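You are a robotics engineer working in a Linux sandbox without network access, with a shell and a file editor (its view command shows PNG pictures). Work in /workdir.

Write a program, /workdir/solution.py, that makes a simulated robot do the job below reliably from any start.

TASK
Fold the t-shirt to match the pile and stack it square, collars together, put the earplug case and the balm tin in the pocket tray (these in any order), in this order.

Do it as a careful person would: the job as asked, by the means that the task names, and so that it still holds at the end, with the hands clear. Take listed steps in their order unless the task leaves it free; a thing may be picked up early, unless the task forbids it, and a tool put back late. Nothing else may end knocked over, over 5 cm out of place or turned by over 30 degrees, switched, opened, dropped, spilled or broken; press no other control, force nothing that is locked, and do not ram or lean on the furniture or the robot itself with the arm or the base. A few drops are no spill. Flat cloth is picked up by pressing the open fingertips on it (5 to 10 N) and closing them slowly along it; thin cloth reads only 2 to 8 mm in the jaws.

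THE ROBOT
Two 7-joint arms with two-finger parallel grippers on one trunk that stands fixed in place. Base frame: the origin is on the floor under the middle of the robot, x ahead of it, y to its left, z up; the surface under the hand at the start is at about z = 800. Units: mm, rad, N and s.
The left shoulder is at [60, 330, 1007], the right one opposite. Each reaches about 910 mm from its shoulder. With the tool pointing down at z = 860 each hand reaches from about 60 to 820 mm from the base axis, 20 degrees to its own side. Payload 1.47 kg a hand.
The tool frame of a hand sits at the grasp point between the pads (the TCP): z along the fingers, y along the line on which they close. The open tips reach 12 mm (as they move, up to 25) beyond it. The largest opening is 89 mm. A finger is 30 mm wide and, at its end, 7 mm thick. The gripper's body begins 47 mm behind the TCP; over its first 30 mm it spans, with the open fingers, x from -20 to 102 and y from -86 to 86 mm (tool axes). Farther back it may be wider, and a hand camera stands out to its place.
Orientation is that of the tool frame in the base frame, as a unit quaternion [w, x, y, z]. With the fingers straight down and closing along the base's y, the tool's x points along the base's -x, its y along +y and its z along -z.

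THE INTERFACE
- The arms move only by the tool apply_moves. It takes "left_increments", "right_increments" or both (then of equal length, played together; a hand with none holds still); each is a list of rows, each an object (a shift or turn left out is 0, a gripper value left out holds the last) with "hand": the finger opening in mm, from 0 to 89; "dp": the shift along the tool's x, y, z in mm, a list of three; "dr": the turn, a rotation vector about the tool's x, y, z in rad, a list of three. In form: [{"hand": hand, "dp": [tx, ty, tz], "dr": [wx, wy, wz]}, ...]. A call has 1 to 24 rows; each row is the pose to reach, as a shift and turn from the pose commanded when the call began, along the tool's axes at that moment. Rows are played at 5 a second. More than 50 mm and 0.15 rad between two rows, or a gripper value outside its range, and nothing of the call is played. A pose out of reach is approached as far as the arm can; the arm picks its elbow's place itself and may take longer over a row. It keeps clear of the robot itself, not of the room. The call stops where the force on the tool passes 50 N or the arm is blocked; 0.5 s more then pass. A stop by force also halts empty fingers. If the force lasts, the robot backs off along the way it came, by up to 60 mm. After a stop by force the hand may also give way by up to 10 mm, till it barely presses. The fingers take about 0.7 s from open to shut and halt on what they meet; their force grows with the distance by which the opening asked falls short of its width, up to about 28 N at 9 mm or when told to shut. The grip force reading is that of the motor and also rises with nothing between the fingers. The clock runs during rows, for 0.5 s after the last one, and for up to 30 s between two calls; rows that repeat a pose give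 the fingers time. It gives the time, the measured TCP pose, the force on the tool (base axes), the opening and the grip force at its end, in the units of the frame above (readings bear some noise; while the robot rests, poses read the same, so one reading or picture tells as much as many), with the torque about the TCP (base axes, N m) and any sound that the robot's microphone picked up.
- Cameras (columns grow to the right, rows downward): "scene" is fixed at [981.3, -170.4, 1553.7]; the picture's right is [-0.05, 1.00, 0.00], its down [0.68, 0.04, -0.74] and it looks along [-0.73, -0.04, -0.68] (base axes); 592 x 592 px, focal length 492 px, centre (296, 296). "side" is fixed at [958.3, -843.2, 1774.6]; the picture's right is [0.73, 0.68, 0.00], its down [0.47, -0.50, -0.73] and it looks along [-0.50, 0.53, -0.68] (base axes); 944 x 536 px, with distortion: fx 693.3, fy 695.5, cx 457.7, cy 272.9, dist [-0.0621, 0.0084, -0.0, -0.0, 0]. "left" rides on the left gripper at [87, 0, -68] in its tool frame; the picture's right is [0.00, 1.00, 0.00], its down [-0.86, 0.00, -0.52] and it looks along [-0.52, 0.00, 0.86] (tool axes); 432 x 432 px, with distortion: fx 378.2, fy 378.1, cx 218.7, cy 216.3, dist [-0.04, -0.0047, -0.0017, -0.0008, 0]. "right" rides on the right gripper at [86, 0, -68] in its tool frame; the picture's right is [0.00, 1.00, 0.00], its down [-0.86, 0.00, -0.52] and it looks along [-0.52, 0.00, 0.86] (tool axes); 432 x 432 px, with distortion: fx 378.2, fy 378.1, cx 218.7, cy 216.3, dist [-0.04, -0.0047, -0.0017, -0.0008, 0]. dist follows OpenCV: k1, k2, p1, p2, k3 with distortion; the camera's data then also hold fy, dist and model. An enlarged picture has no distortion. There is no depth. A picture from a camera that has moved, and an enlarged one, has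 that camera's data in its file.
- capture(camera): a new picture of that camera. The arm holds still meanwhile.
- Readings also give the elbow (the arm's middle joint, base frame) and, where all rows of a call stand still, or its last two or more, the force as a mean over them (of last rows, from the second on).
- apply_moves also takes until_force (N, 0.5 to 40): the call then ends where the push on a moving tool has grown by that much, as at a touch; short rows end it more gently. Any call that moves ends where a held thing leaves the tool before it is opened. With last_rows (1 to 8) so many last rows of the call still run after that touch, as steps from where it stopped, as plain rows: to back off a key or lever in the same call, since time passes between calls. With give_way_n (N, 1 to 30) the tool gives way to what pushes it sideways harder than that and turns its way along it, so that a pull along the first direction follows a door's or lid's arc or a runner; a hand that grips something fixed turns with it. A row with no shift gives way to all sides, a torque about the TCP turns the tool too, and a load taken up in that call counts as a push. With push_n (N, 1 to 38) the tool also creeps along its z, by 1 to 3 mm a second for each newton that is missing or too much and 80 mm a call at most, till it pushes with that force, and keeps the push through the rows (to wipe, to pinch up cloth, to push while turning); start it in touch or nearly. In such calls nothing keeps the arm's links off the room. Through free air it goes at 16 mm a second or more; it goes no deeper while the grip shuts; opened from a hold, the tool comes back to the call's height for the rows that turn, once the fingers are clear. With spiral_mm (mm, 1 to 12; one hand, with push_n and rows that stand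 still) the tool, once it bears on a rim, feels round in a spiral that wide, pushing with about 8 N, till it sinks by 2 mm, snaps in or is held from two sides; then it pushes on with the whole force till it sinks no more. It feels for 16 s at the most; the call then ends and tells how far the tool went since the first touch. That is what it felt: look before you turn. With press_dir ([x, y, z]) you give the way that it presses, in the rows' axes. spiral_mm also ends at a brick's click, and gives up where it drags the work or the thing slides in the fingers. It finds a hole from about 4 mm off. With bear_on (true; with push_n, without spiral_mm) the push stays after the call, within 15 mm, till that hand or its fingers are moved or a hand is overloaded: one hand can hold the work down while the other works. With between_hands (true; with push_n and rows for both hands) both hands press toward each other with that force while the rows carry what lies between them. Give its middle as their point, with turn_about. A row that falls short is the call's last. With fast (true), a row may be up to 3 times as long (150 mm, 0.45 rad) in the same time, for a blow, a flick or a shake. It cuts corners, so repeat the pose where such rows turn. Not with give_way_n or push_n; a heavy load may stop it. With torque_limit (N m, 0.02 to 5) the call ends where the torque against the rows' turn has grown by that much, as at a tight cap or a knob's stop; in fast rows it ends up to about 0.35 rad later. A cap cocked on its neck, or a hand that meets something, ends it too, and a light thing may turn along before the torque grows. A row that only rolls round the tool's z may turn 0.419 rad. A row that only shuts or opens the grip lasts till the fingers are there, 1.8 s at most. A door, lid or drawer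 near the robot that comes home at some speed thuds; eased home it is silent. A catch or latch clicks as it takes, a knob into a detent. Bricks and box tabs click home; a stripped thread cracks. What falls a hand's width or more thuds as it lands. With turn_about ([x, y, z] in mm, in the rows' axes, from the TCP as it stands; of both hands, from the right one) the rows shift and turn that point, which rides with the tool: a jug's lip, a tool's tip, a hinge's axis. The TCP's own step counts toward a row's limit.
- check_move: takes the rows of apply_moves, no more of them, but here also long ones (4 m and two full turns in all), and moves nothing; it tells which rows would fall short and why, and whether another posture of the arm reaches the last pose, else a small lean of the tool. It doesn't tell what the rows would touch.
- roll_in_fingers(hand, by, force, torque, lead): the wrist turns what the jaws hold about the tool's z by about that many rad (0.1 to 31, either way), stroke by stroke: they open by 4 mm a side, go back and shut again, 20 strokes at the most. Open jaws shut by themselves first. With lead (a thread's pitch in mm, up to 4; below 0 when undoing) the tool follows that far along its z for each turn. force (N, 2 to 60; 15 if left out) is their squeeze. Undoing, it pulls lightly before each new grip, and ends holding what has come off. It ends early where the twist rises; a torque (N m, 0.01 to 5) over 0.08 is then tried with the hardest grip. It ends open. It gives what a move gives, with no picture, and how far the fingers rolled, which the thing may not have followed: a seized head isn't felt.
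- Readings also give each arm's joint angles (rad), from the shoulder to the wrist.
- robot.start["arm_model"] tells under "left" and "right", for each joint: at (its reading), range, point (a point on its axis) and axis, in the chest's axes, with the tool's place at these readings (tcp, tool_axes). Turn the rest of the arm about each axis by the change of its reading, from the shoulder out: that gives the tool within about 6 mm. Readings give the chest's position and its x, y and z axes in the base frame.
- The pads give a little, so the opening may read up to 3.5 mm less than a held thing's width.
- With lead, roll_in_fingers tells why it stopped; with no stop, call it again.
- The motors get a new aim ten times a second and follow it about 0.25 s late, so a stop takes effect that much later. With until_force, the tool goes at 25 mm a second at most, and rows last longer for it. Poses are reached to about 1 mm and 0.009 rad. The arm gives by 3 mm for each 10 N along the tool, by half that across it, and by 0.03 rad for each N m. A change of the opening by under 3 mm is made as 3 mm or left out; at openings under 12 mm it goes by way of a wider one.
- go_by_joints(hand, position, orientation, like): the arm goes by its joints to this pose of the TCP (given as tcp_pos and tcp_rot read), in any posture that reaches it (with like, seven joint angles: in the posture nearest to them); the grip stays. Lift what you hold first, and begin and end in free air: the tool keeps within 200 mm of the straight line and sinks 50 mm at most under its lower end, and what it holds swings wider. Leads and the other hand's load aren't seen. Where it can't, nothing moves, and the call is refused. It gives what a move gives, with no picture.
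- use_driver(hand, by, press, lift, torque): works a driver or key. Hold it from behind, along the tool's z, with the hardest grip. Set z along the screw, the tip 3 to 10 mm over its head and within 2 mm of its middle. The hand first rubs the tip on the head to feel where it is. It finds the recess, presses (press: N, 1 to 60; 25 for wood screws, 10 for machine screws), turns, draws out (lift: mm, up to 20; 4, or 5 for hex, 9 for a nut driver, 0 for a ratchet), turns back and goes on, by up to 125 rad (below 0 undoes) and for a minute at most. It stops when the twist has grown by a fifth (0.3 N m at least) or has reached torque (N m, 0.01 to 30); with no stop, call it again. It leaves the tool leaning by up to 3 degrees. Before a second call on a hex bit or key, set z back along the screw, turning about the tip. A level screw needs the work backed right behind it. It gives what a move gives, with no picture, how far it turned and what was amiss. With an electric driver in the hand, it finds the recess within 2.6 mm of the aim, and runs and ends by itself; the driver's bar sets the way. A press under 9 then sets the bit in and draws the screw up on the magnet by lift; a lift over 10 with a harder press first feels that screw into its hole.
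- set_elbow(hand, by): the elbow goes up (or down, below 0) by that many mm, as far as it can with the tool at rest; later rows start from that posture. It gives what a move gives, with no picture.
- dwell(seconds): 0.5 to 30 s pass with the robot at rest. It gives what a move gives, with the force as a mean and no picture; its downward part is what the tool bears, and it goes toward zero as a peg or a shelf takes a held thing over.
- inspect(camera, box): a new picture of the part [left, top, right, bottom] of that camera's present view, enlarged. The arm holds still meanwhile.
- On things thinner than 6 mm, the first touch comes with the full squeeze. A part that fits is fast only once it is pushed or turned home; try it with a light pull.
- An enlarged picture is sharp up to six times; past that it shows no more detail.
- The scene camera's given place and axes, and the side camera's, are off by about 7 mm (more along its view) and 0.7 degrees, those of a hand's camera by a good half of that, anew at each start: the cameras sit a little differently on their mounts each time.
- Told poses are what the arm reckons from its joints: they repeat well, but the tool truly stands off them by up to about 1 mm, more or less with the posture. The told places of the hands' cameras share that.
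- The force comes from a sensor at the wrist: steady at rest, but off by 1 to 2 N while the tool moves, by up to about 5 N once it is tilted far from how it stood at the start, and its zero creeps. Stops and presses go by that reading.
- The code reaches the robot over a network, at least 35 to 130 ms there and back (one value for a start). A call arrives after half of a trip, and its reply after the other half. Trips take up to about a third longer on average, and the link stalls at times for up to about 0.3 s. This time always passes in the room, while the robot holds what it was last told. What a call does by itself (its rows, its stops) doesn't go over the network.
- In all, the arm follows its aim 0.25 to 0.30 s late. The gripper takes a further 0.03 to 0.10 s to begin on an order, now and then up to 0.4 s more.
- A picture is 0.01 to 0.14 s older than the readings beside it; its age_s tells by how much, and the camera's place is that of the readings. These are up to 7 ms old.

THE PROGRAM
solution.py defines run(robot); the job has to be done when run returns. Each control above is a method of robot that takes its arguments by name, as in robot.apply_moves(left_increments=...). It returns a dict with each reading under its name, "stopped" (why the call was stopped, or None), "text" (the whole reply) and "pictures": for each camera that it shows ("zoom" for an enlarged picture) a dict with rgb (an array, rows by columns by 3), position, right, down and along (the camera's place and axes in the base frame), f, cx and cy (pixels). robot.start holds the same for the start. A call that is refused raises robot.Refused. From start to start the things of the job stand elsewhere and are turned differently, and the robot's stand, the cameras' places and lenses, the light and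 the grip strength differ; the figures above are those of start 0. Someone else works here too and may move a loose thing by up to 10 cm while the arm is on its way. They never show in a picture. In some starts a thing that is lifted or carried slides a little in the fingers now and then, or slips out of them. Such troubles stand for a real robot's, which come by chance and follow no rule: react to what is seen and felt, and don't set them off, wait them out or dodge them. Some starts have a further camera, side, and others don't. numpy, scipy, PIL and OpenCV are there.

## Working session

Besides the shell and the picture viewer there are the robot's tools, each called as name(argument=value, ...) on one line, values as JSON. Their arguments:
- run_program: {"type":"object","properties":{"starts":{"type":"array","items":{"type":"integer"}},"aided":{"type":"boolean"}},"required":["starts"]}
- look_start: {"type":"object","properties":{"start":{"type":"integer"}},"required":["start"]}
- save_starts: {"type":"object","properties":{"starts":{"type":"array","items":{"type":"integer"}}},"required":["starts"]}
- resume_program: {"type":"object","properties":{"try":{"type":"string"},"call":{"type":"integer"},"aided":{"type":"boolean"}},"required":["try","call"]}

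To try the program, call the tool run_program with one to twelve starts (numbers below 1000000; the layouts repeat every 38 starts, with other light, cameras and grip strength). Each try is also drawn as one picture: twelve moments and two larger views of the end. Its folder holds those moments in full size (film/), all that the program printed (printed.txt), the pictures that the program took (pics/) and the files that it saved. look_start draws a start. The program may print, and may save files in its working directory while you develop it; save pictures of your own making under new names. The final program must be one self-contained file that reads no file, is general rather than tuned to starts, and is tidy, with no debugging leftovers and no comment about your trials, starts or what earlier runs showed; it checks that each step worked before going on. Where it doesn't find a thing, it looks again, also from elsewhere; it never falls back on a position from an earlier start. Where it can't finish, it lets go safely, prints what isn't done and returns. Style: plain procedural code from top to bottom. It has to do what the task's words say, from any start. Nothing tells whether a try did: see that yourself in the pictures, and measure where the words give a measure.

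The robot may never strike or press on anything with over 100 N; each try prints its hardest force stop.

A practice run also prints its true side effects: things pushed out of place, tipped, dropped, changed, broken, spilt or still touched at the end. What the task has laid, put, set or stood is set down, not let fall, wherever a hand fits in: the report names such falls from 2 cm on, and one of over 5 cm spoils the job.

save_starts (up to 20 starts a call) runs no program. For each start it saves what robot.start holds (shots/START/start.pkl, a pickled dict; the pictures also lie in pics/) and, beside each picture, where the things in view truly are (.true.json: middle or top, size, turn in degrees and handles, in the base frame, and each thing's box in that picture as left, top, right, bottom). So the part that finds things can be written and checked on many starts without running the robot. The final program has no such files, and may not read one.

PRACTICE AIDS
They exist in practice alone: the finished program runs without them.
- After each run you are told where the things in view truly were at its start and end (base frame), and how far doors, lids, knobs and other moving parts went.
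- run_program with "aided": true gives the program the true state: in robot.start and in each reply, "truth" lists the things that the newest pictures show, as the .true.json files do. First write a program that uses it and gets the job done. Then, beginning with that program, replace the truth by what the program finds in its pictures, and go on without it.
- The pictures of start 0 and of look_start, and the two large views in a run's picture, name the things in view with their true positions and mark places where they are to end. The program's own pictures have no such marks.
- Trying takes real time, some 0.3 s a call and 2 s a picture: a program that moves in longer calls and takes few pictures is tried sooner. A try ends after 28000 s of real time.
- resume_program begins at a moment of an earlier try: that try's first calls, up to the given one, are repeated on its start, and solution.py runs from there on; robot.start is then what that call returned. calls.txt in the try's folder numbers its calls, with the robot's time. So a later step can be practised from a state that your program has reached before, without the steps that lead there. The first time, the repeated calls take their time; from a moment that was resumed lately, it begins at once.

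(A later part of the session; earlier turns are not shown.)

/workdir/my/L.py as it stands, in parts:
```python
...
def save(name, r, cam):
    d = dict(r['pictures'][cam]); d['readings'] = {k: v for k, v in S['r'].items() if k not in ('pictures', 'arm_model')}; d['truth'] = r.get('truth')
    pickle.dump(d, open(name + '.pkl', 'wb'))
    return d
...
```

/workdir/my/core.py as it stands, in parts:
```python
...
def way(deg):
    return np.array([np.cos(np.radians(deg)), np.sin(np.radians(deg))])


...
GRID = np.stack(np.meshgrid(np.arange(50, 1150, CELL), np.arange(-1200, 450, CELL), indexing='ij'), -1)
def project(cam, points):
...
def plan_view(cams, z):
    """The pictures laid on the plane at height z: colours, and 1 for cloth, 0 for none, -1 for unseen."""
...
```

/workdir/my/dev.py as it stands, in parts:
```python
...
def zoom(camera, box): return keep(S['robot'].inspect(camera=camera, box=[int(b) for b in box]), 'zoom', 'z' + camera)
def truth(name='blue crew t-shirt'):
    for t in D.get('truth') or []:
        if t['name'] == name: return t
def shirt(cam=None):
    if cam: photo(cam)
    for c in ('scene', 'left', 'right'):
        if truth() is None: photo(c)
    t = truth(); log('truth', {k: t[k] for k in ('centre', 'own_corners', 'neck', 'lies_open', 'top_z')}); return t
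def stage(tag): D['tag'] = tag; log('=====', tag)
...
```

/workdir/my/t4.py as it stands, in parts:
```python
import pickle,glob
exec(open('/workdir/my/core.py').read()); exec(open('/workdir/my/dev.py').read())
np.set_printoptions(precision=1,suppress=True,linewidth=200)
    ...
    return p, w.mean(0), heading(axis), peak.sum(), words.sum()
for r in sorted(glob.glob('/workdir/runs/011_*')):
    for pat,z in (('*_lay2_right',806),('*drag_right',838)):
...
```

View /workdir/my/m1.png

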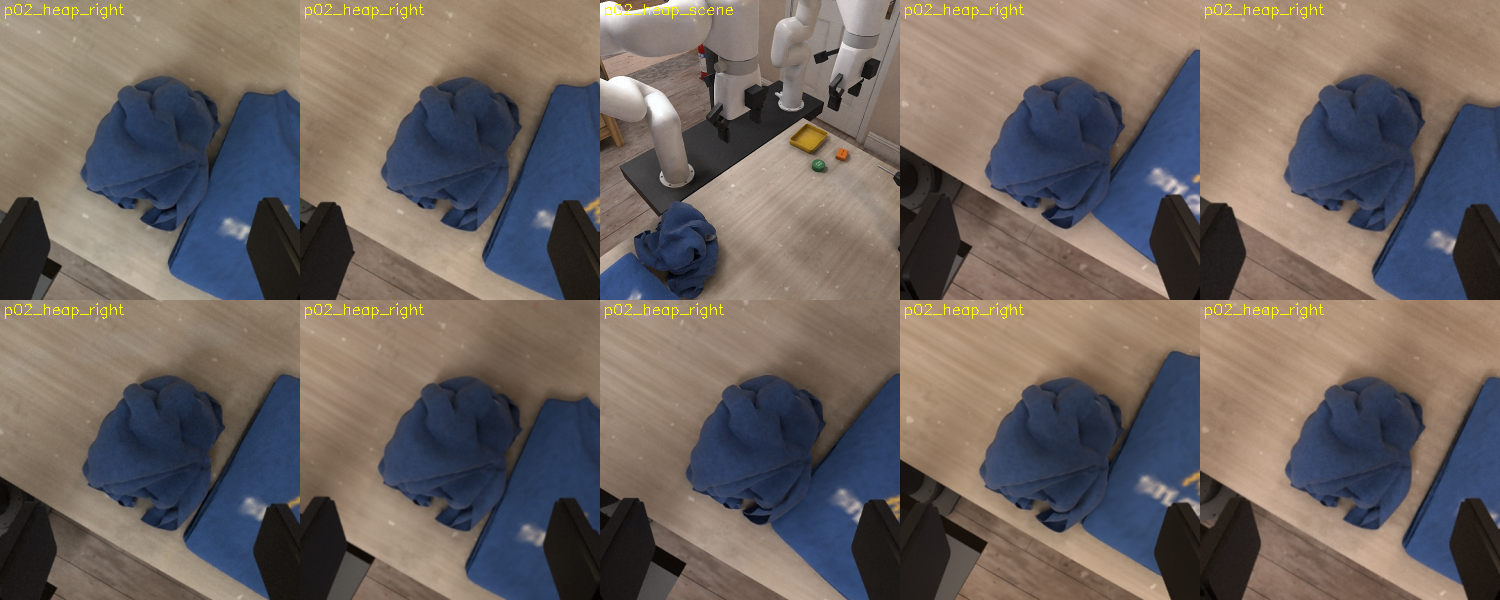

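View /workdir/my/m2.png

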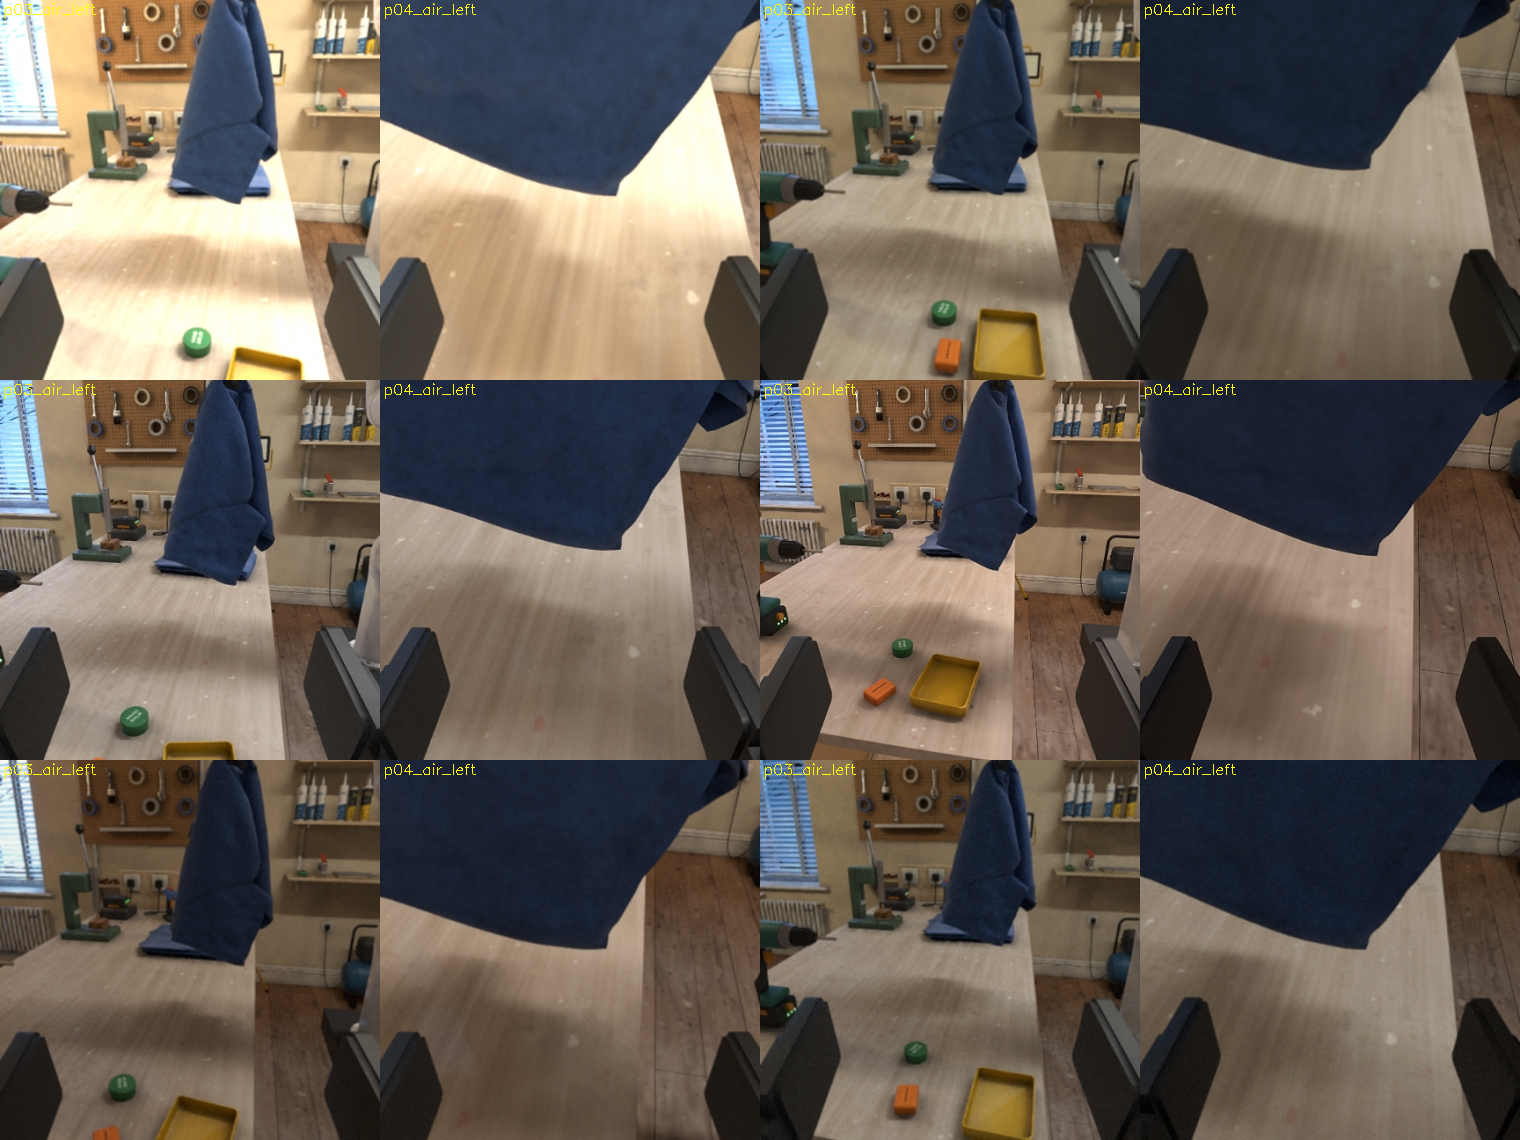

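```bash
cd /workdir; cat > my/t5.py <<'E'
import pickle,glob
exec(open('/workdir/my/core.py').read()); exec(open('/workdir/my/dev.py').read())
np.set_printoptions(precision=0,suppress=True,linewidth=200)
ims=[]
for r in sorted(glob.glob('/workdir/runs/011_*')):
    fs=sorted(glob.glob(f'{r}/*air_left.pkl'))
    if len(fs)<2: continue
    c=pickle.load(open(fs[1],'rb')); t=[t for t in c['truth'] if t['name'].startswith('blue crew')][0]
    im=c['rgb'].copy()
    for i,p in enumerate(t['own_corners']):
        x,y=project(c,p); cv2.circle(im,(int(x),int(y)),4,(255,255,0),-1); cv2.putText(im,str(i),(int(x)+5,int(y)),0,.5,(255,255,0))
    ims.append(im)
    # heap
    c=pickle.load(open(glob.glob(f'{r}/*heap_right.pkl')[0],'rb')); t=[t for t in c['truth'] if t['name'].startswith('blue crew')][0]
    P=sorted([(x['centre'][2],x['centre'][:2],x['yaw']+90) for x in c['truth'] if 'folded' in x['name']])
    for z in (850,):
        rgb,cloth=plan_view([c],z); m=(cloth==1)&(np.linalg.norm(GRID-t['centre'][:2],axis=-1)<170)
        if P:
            d=(GRID-P[-1][1])@np.array([way(P[-1][2]),way(P[-1][2]+90)]).T; m&=~((abs(d[...,0])<200)&(abs(d[...,1])<150))
        print(r[-7:],len(P),GRID[m].mean(0)-t['centre'][:2],m.sum()*4,t['top_z'])
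from PIL import Image
Image.fromarray(np.vstack([np.hstack(ims[:4]),np.hstack(ims[4:8])])).resize((1296,648)).save('my/m1.png')
E
python3 my/t5.py
```

```text
start38 2 [ 2. -3.] 32708 943.0
start39 2 [ 1. -6.] 32784 943.0
start42 2 [ 6. -4.] 30740 943.0
start46 2 [  2. -10.] 33948 943.0
start47 2 [ 6. -8.] 33388 943.0
start50 2 [ 2. -3.] 32868 943.0
start52 2 [ 9. -1.] 30032 943.0
start59 2 [ 2. -2.] 31292 943.0
start62 2 [  6. -11.] 31812 943.0
```

View /workdir/my/m1.png

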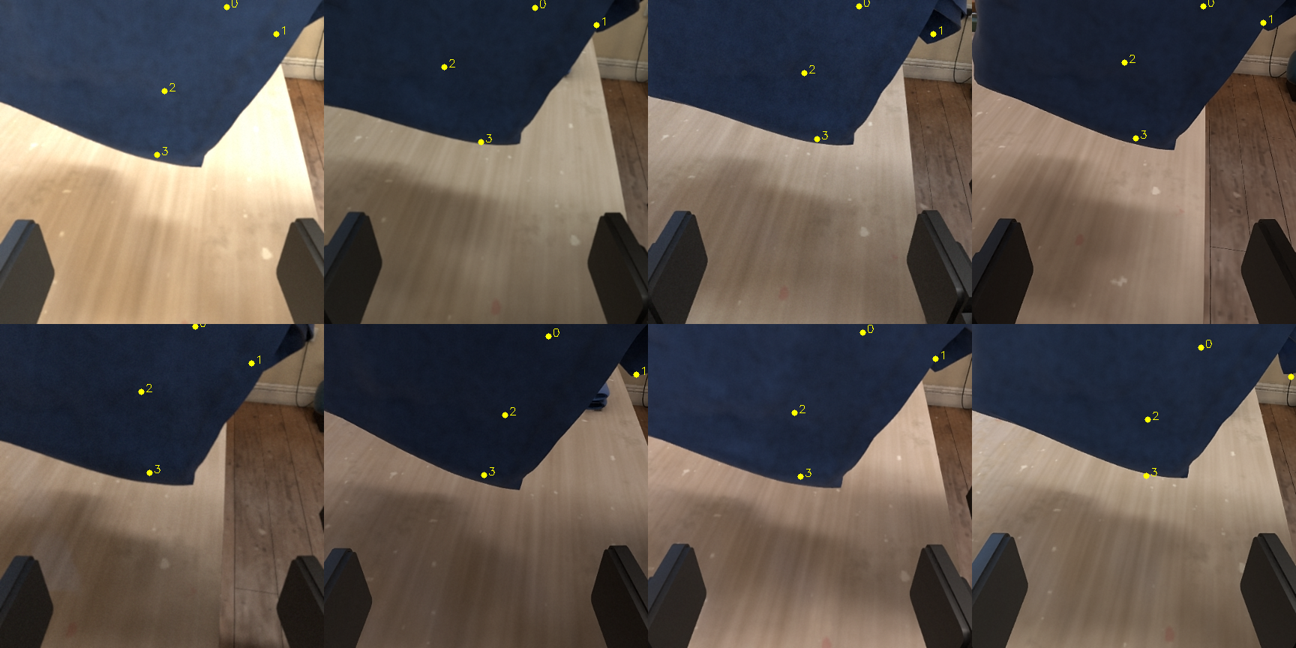

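```bash
cd /workdir; ls my; wc -l my/*.py; cat my/core.py
```

```text
L.py
core.py
dev.py
e1.py
e2.py
e3.py
e4.py
e5.py
e6.py
fit.py
fit2.py
kin.py
lib0.py
m1.png
m2.png
m3.png
m4.png
mm.py
mock.py
montage.py
om.py
pv.py
t1.py
t2.py
t3.py
t4.py
t5.py
truths.py
v.png
v2.png
vis.py
  162 my/L.py
  374 my/core.py
   30 my/dev.py
   20 my/e1.py
   46 my/e2.py
   82 my/e3.py
  192 my/e4.py
   36 my/e5.py
   32 my/e6.py
   40 my/fit.py
   27 my/fit2.py
   79 my/kin.py
   83 my/lib0.py
   11 my/mm.py
   71 my/mock.py
   25 my/montage.py
   15 my/om.py
   20 my/pv.py
    9 my/t1.py
   14 my/t2.py
   12 my/t3.py
   33 my/t4.py
   22 my/t5.py
   15 my/truths.py
   11 my/vis.py
 1461 total
import cv2
import numpy as np
from scipy.spatial.transform import Rotation, Slerp

HANDS = ('left', 'right')
S = {}            # the robot, its latest readings and the commanded poses
TABLE = 800.0
REACH = 628.0     # how far from its shoulder a wrist is let go


class Trouble(Exception):
    """A step did not work out."""


# ---------------------------------------------------------------- geometry

def way(deg):
    return np.array([np.cos(np.radians(deg)), np.sin(np.radians(deg))])


def heading(v):
    return np.degrees(np.arctan2(v[1], v[0]))


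def wrap(deg):
    return (deg + 180) % 360 - 180


def at(xy, z):
    return np.array([xy[0], xy[1], z], float)


def spin(axis, deg):
    axis = np.asarray(axis, float)
    return Rotation.from_rotvec(axis / np.linalg.norm(axis) * np.radians(deg)).as_matrix()


def tool(yaw, pitch=0.0):
    """Fingers down with the camera on the side `yaw`; `pitch` leans them toward that side."""
    return spin([0, 0, 1], yaw) @ spin([0, 1, 0], -pitch) @ np.diag([1.0, -1.0, -1.0])


def angle_between(A, B):
    return Rotation.from_matrix(A.T @ B).magnitude()


def tip(gap):
    """How far the fingertips stand beyond the TCP."""
    return np.sqrt(55 ** 2 - (gap / 2 - 9) ** 2) - 30


# ---------------------------------------------------------------- the arms

def load_arms(start):
    C, c = np.array(start['chest axes']).T, np.array(start['chest position'])
    S['arm'] = {}
    for h, m in start['arm_model'].items():
        axes = np.array(m['axis']) @ C.T
        S['arm'][h] = dict(q=np.array(m['at']), limits=np.array(m['range']),
                           points=np.array(m['point']) @ C.T + c,
                           axes=axes / np.linalg.norm(axes, axis=1)[:, None],
                           p=C @ m['tcp'] + c, R=C @ np.array(m['tool_axes']).T)


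def shoulder(h):
    return np.array([60.0, 330.0 if h == 'left' else -330.0, 1007.0])


def forward(h, q):
    m, R, t, points, axes = S['arm'][h], np.eye(3), np.zeros(3), [], []
    for i in range(7):
        points.append(R @ m['points'][i] + t)
        axes.append(R @ m['axes'][i])
        turn = Rotation.from_rotvec(m['axes'][i] * (q[i] - m['q'][i])).as_matrix()
        t, R = t + R @ (m['points'][i] - turn @ m['points'][i]), R @ turn
    return R @ m['p'] + t, R @ m['R'], np.array(points), np.array(axes)


def plain_posture(h, p, R):
    """Joint angles for a pose, with the elbow up and the wrist unwound."""
    limits, found = S['arm'][h]['limits'], []
    azimuth = np.radians(heading(p - 247 * R[:, 2] - shoulder(h))) * (-1 if h == 'left' else 1)
    for roll in (0, -2, 2):
        rest = np.array([azimuth, 0.2, 0, 1.4, 0, 1.5, roll])
        q = rest.copy()
        for k in range(60):
            pq, Rq, points, axes = forward(h, q)
            error = np.r_[(p - pq) / 300, Rotation.from_matrix(R @ Rq.T).as_rotvec()]
            J = np.r_[np.cross(axes, pq - points).T / 300, axes.T]
            inverse = J.T @ np.linalg.inv(J @ J.T + 2e-3 * np.eye(6))
            dq = inverse @ error + (0.3 * (np.eye(7) - inverse @ J) @ (rest - q) if k < 45 else 0)
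            q = np.clip(q + dq * min(1, 0.4 / (np.abs(dq).max() + 1e-9)), limits[:, 0] + 0.05, limits[:, 1] - 0.05)
        found.append((1000 * np.abs(error).max() + 0.2 * abs(q[6]) + abs(q[2]) + abs(q[4]), q.tolist()))
    return min(found)[1]


def stretch(h, p, R):
    """Distance of the wrist from the shoulder that a pose needs."""
    w = np.asarray(p) - 247 * R[:, 2] - shoulder(h)
    along = w @ R[:, 2]
    return np.hypot(along, np.sqrt(max(w @ w - along ** 2, 0)) - 76)


def lean(h, p, R):
    """R, leaned outward by as much as it takes to reach p."""
    if stretch(h, p, R) <= REACH:
        return R
    out = np.asarray(p) - shoulder(h)
    axis = np.cross(R[:, 2], out)
    low, high = 0.0, max(np.degrees(np.arccos(R[:, 2] @ out / np.linalg.norm(out))) - 17, 0.0)
    for _ in range(10):
        mid = (low + high) / 2
        low, high = (low, mid) if stretch(h, p, spin(axis, mid) @ R) <= REACH else (mid, high)
    return spin(axis, high) @ R


def note(reply, resync=False):
    """Keep a reply's readings; follow them where the arm is not where it was sent."""
    S['now'] = reply
    for h in HANDS:
        p, q = np.array(reply[h + '_tcp_pos'], float), reply[h + '_tcp_rot']
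        R = Rotation.from_quat([q[1], q[2], q[3], q[0]]).as_matrix()
        if resync or np.linalg.norm(S[h][0] - p) > 9 or angle_between(S[h][1], R) > 0.06:
            S[h] = (p, R)
    return reply


def gap(h):
    return S['now'][h + '_finger_gap']


def force(h):
    return np.array(S['now'][h + '_force'], float)


def between(a, b, t):
    return a[0] + (b[0] - a[0]) * t, Slerp([0, 1], Rotation.from_matrix([a[1], b[1]]))(t).as_matrix()


def rows_needed(a, b, step, turn):
    return max(1, int(np.ceil(max(np.linalg.norm(b[0] - a[0]) / step, angle_between(a[1], b[1]) / turn))))


def play(paths, **options):
    """Send paths (hand: list of (position, rotation, opening)), adding rows where a step is too long."""
    count, k = len(next(iter(paths.values()))), 0
    while k < count:
        rows, last = {h: [] for h in paths}, {h: S[h] for h in paths}
        for _ in range(24):
            n = max(rows_needed(last[h], paths[h][k], 49, 0.147) for h in paths)
            for h, path in paths.items():
                last[h] = between(last[h], path[k], 1 / n)
                row = {'dp': (S[h][1].T @ (last[h][0] - S[h][0])).tolist(),
                       'dr': Rotation.from_matrix(S[h][1].T @ last[h][1]).as_rotvec().tolist()}
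                if path[k][2] is not None:
                    row['hand'] = float(path[k][2])
                rows[h].append(row)
            k += n == 1
            if k == count:
                break
        reply = S['robot'].apply_moves(**{h + '_increments': rows[h] for h in paths}, **options)
        S.update(last)
        note(reply, bool(reply['stopped']))
        trace(reply)
        if reply['stopped']:
            break
    return reply


def route(step=45, **hands):
    """Rows through waypoints (position, rotation[, opening]); None keeps what was there."""
    hands = {h: w if isinstance(w, list) else [w] for h, w in hands.items()}
    here, paths = {h: S[h] for h in hands}, {h: [] for h in hands}
    for k in range(max(map(len, hands.values()))):
        goal = {}
        for h, waypoints in hands.items():
            p, R, opening = (*waypoints[min(k, len(waypoints) - 1)], None)[:3]
            p = here[h][0] if p is None else np.array(p, float)
            goal[h] = (p, lean(h, p, here[h][1] if R is None else R), opening)
        n = max(rows_needed(here[h], goal[h], step, 0.135) for h in hands)
        for h in hands:
            for i in range(n):
                p, R = between(here[h], goal[h], (i + 1) / n)
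                paths[h].append((p, lean(h, p, R), goal[h][2]))
            here[h] = goal[h]
    return paths


def move(step=45, **hands):
    return play(route(step, **hands))


def carry(step=45, **hands):
    """A move that has to run to its end."""
    reply = move(step, **hands)
    if reply['stopped']:
        raise Trouble(reply['stopped'])


def swing_to(h, p, R):
    p = np.array(p, float)
    R = lean(h, p, R)
    x, y, z, w = Rotation.from_matrix(R).as_quat()
    note(S['robot'].go_by_joints(hand=h, position=p.tolist(), orientation=[w, x, y, z],
                                 like=plain_posture(h, p, R)), True)


def closing(pose, opening, steps=4):
    """Rows that shut the jaws slowly while the fingertips stay at their depth."""
    p, R = pose
    gaps = list(np.linspace(opening, 0, steps + 1)[1:]) + [0, 0]
    return [(p - R[:, 2] * (tip(g) - tip(opening)) + R[:, 0] * 0.6 * (-1) ** k, R, g) for k, g in enumerate(gaps)]


def stance(h, xy, z, ridge):
    """Cost, yaw and pitch for a pinch with level fingertips that raises a ridge along `ridge`."""
    radial, options = heading(xy - shoulder(h)[:2]), []
    for off in range(-60, 61, 10):
        for yaw in (ridge + off, ridge + off + 180):
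            yaw = radial + wrap(yaw - radial)
            for pitch in range(0, 56, 3):
                R = tool(yaw, pitch)
                over = stretch(h, fingers_on(xy, z, R, 60), R) - REACH
                if abs(yaw - radial) < 115:
                    options.append((abs(off) + 0.5 * pitch + 0.05 * abs(yaw - radial) + 10 * max(over, 0), yaw, pitch))
                if over <= 0:
                    break
    return min(options)


def fingers_on(xy, z, R, opening):
    """Where the TCP is when the fingertips touch the height z at xy."""
    return at(xy, z + 15 * abs(R[2, 0]) + (opening / 2 + 7) * abs(R[2, 1])) - R[:, 2] * tip(opening)


def pinch(opening=60, press=8, **spots):
    """Pinch up flat cloth; spots are hand=(xy, height of the cloth, ridge). Gives each hand's yaw."""
    pose, yaws = {}, {}
    for h, (xy, z, ridge) in spots.items():
        _, yaws[h], pitch = stance(h, xy, z, ridge)
        R = tool(yaws[h], pitch)
        pose[h] = (fingers_on(xy, z, R, opening), R)
        log('pinch', h, xy, z, 'ridge %.0f yaw %.0f pitch %.0f' % (ridge, yaws[h], pitch))
    carry(**{h: [(p + [0, 0, 110], R, opening), (p + [0, 0, 22], R)] for h, (p, R) in pose.items()})
    free = {h: force(h)[2] for h in pose}
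    carry(12, **pose)
    for _ in range(4):
        missing = {h: press - (force(h)[2] - free[h]) for h in pose}
        log('missing', missing)
        pose = {h: (p - [0, 0, np.clip(0.35 * missing[h], -6, 3)], R) for h, (p, R) in pose.items()}
        if max(missing.values()) < press - 2.5:
            break
        carry(**pose)
    play({h: [(*pose[h], None)] + closing(pose[h], opening) for h in pose})
    for h in pose:
        if gap(h) < 1.0:
            raise Trouble('the pinch took no cloth')
    return yaws


def let_go(*hands, opening=45, back=70):
    """Open the jaws and draw the fingers off the cloth."""
    paths = {}
    for h in hands:
        p, R = S[h]
        points = [p + [0, 0, 1 + k] for k in range(3)] + [p - R[:, 2] * back * t + [0, 0, 3 + 20 * t] for t in (0.25, 0.6, 1)]
        paths[h] = [(q, lean(h, q, R), opening) for q in points]
    play(paths)


# ---------------------------------------------------------------- pictures

CELL = 2.0
GRID = np.stack(np.meshgrid(np.arange(50, 1150, CELL), np.arange(-1200, 450, CELL), indexing='ij'), -1)


def project(cam, points):
    d = np.asarray(points, float) - cam['position']
    depth = np.maximum(d @ cam['along'], 1e-3)
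    x, y = d @ cam['right'] / depth, d @ cam['down'] / depth
    if cam.get('dist') is not None:
        k1, k2, p1, p2, k3 = cam['dist']
        r = np.minimum(x * x + y * y, 1.5)
        s = 1 + r * (k1 + r * (k2 + r * k3))
        x, y = x * s + 2 * p1 * x * y + p2 * (r + 2 * x * x), y * s + p1 * (r + 2 * y * y) + 2 * p2 * x * y
    return np.stack([cam['f'] * x + cam['cx'] - 0.5, cam.get('fy', cam['f']) * y + cam['cy'] - 0.5], -1)


def rays(cam, pixels):
    K = np.array([[cam['f'], 0, cam['cx'] - 0.5], [0, cam.get('fy', cam['f']), cam['cy'] - 0.5], [0, 0, 1]])
    dist = np.array(cam['dist'] if cam.get('dist') is not None else [0.0] * 5, float)
    xy = cv2.undistortPoints(np.asarray(pixels, float).reshape(-1, 1, 2), K, dist).reshape(-1, 2)
    return xy[:, :1] * cam['right'] + xy[:, 1:] * cam['down'] + cam['along']


def is_blue(rgb):
    r, g, b = np.moveaxis(rgb.astype(np.float32), -1, 0)
    return (b - r > 0.06 * (b + r) + 2) & (b > g)


def unhidden(cam):
    """The pixels of a hand camera that the open fingers leave free."""
    free = np.ones(cam['rgb'].shape[:2], np.uint8)
    free[:3] = free[-3:] = free[:, :3] = free[:, -3:] = 0
    finger = np.array([[0, 268], [48, 268], [104, 345], [92, 432], [0, 432]])
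    cv2.fillPoly(free, [finger, finger * [-1, 1] + [432, 0]], 0)
    return free


def look_down(xy, height=640, yaw=None, h='right'):
    """A picture from straight above xy, or from as near to that as the arm gets."""
    out = np.asarray(xy) - shoulder(h)[:2]
    yaw = np.clip(heading(out), -60, 60) if yaw is None else yaw
    for short in range(0, 500, 20):
        R = tool(yaw, 31 + np.degrees(np.arctan2(short, height)))
        p = at(xy - short * way(yaw), TABLE + height) - R @ [87, 0, -68]
        if stretch(h, p, R) <= REACH:
            break
    move(**{h: (p, R, 89)})
    return photo(h)


def plan_view(cams, z):
    """The pictures laid on the plane at height z: colours, and 1 for cloth, 0 for none, -1 for unseen."""
    points = np.dstack([GRID, np.full(GRID.shape[:2], z)])
    rgb, best = np.zeros(points.shape, np.uint8), np.full(GRID.shape[:2], np.inf)
    for cam in cams:
        uv = project(cam, points).astype(np.float32)
        off = np.linalg.norm(GRID - cam['position'][:2], axis=-1)
        use = (cv2.remap(unhidden(cam), uv, None, cv2.INTER_NEAREST) > 0) & (off < best)
        rgb[use] = cv2.remap(cam['rgb'], uv, None, cv2.INTER_LINEAR)[use]
        best[use] = off[use]
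    cloth = cv2.morphologyEx(is_blue(cv2.blur(rgb, (2, 2))).astype(np.uint8), cv2.MORPH_OPEN, np.ones((3, 3), np.uint8))
    for outline in cv2.findContours(cloth, cv2.RETR_LIST, cv2.CHAIN_APPROX_SIMPLE)[0]:
        if cv2.contourArea(outline) * CELL ** 2 < 12000:
            cv2.drawContours(cloth, [outline], -1, 1, -1)
    return rgb, np.where(np.isfinite(best), cloth.astype(np.int8), -1)


def sample(view, xy):
    i = np.clip(np.rint((xy - GRID[0, 0]) / CELL).astype(int), 0, np.array(GRID.shape[:2]) - 1)
    return view[i[..., 0], i[..., 1]]


def rim(cloth, origin, outward, across, near, far):
    """For each offset `across` (to the left of `outward`): how far out the cloth ends, or nan."""
    steps = np.arange(near, far, 1.0)
    seen = sample(cloth, origin + across[:, None, None] * way(outward + 90) + steps[None, :, None] * way(outward))
    end = np.argmax(seen != 1, axis=1)
    return np.where((end > 0) & (seen[np.arange(len(across)), end] == 0), steps[end] - 0.5, np.nan)


def edge(cloth, origin, outward, span, near, far):
    """The straight edge that ends the cloth that way: a point on it, its normal and the share that fits."""
    across = np.linspace(*span, 31)
    depth = rim(cloth, origin, outward, across, near, far)
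    best = np.zeros(len(across), bool)
    for i in range(len(across)):
        for j in range(i + 6, len(across)):
            slope = (depth[j] - depth[i]) / (across[j] - across[i])
            fits = np.abs(depth[i] + slope * (across - across[i]) - depth) < 4
            if abs(slope) < 0.45 and fits.sum() > best.sum():
                best = fits
    if best.sum() < 6:
        raise Trouble('an edge of the cloth is not in sight')
    slope, offset = np.polyfit(across[best], depth[best], 1)
    middle = across[best].mean()
    point = origin + middle * way(outward + 90) + (offset + slope * middle) * way(outward)
    return point, outward - np.degrees(np.arctan(slope)), best.mean()


def meet(a, b):
    normals = np.array([way(a[1]), way(b[1])])
    return np.linalg.solve(normals, [normals[0] @ a[0], normals[1] @ b[0]])
```

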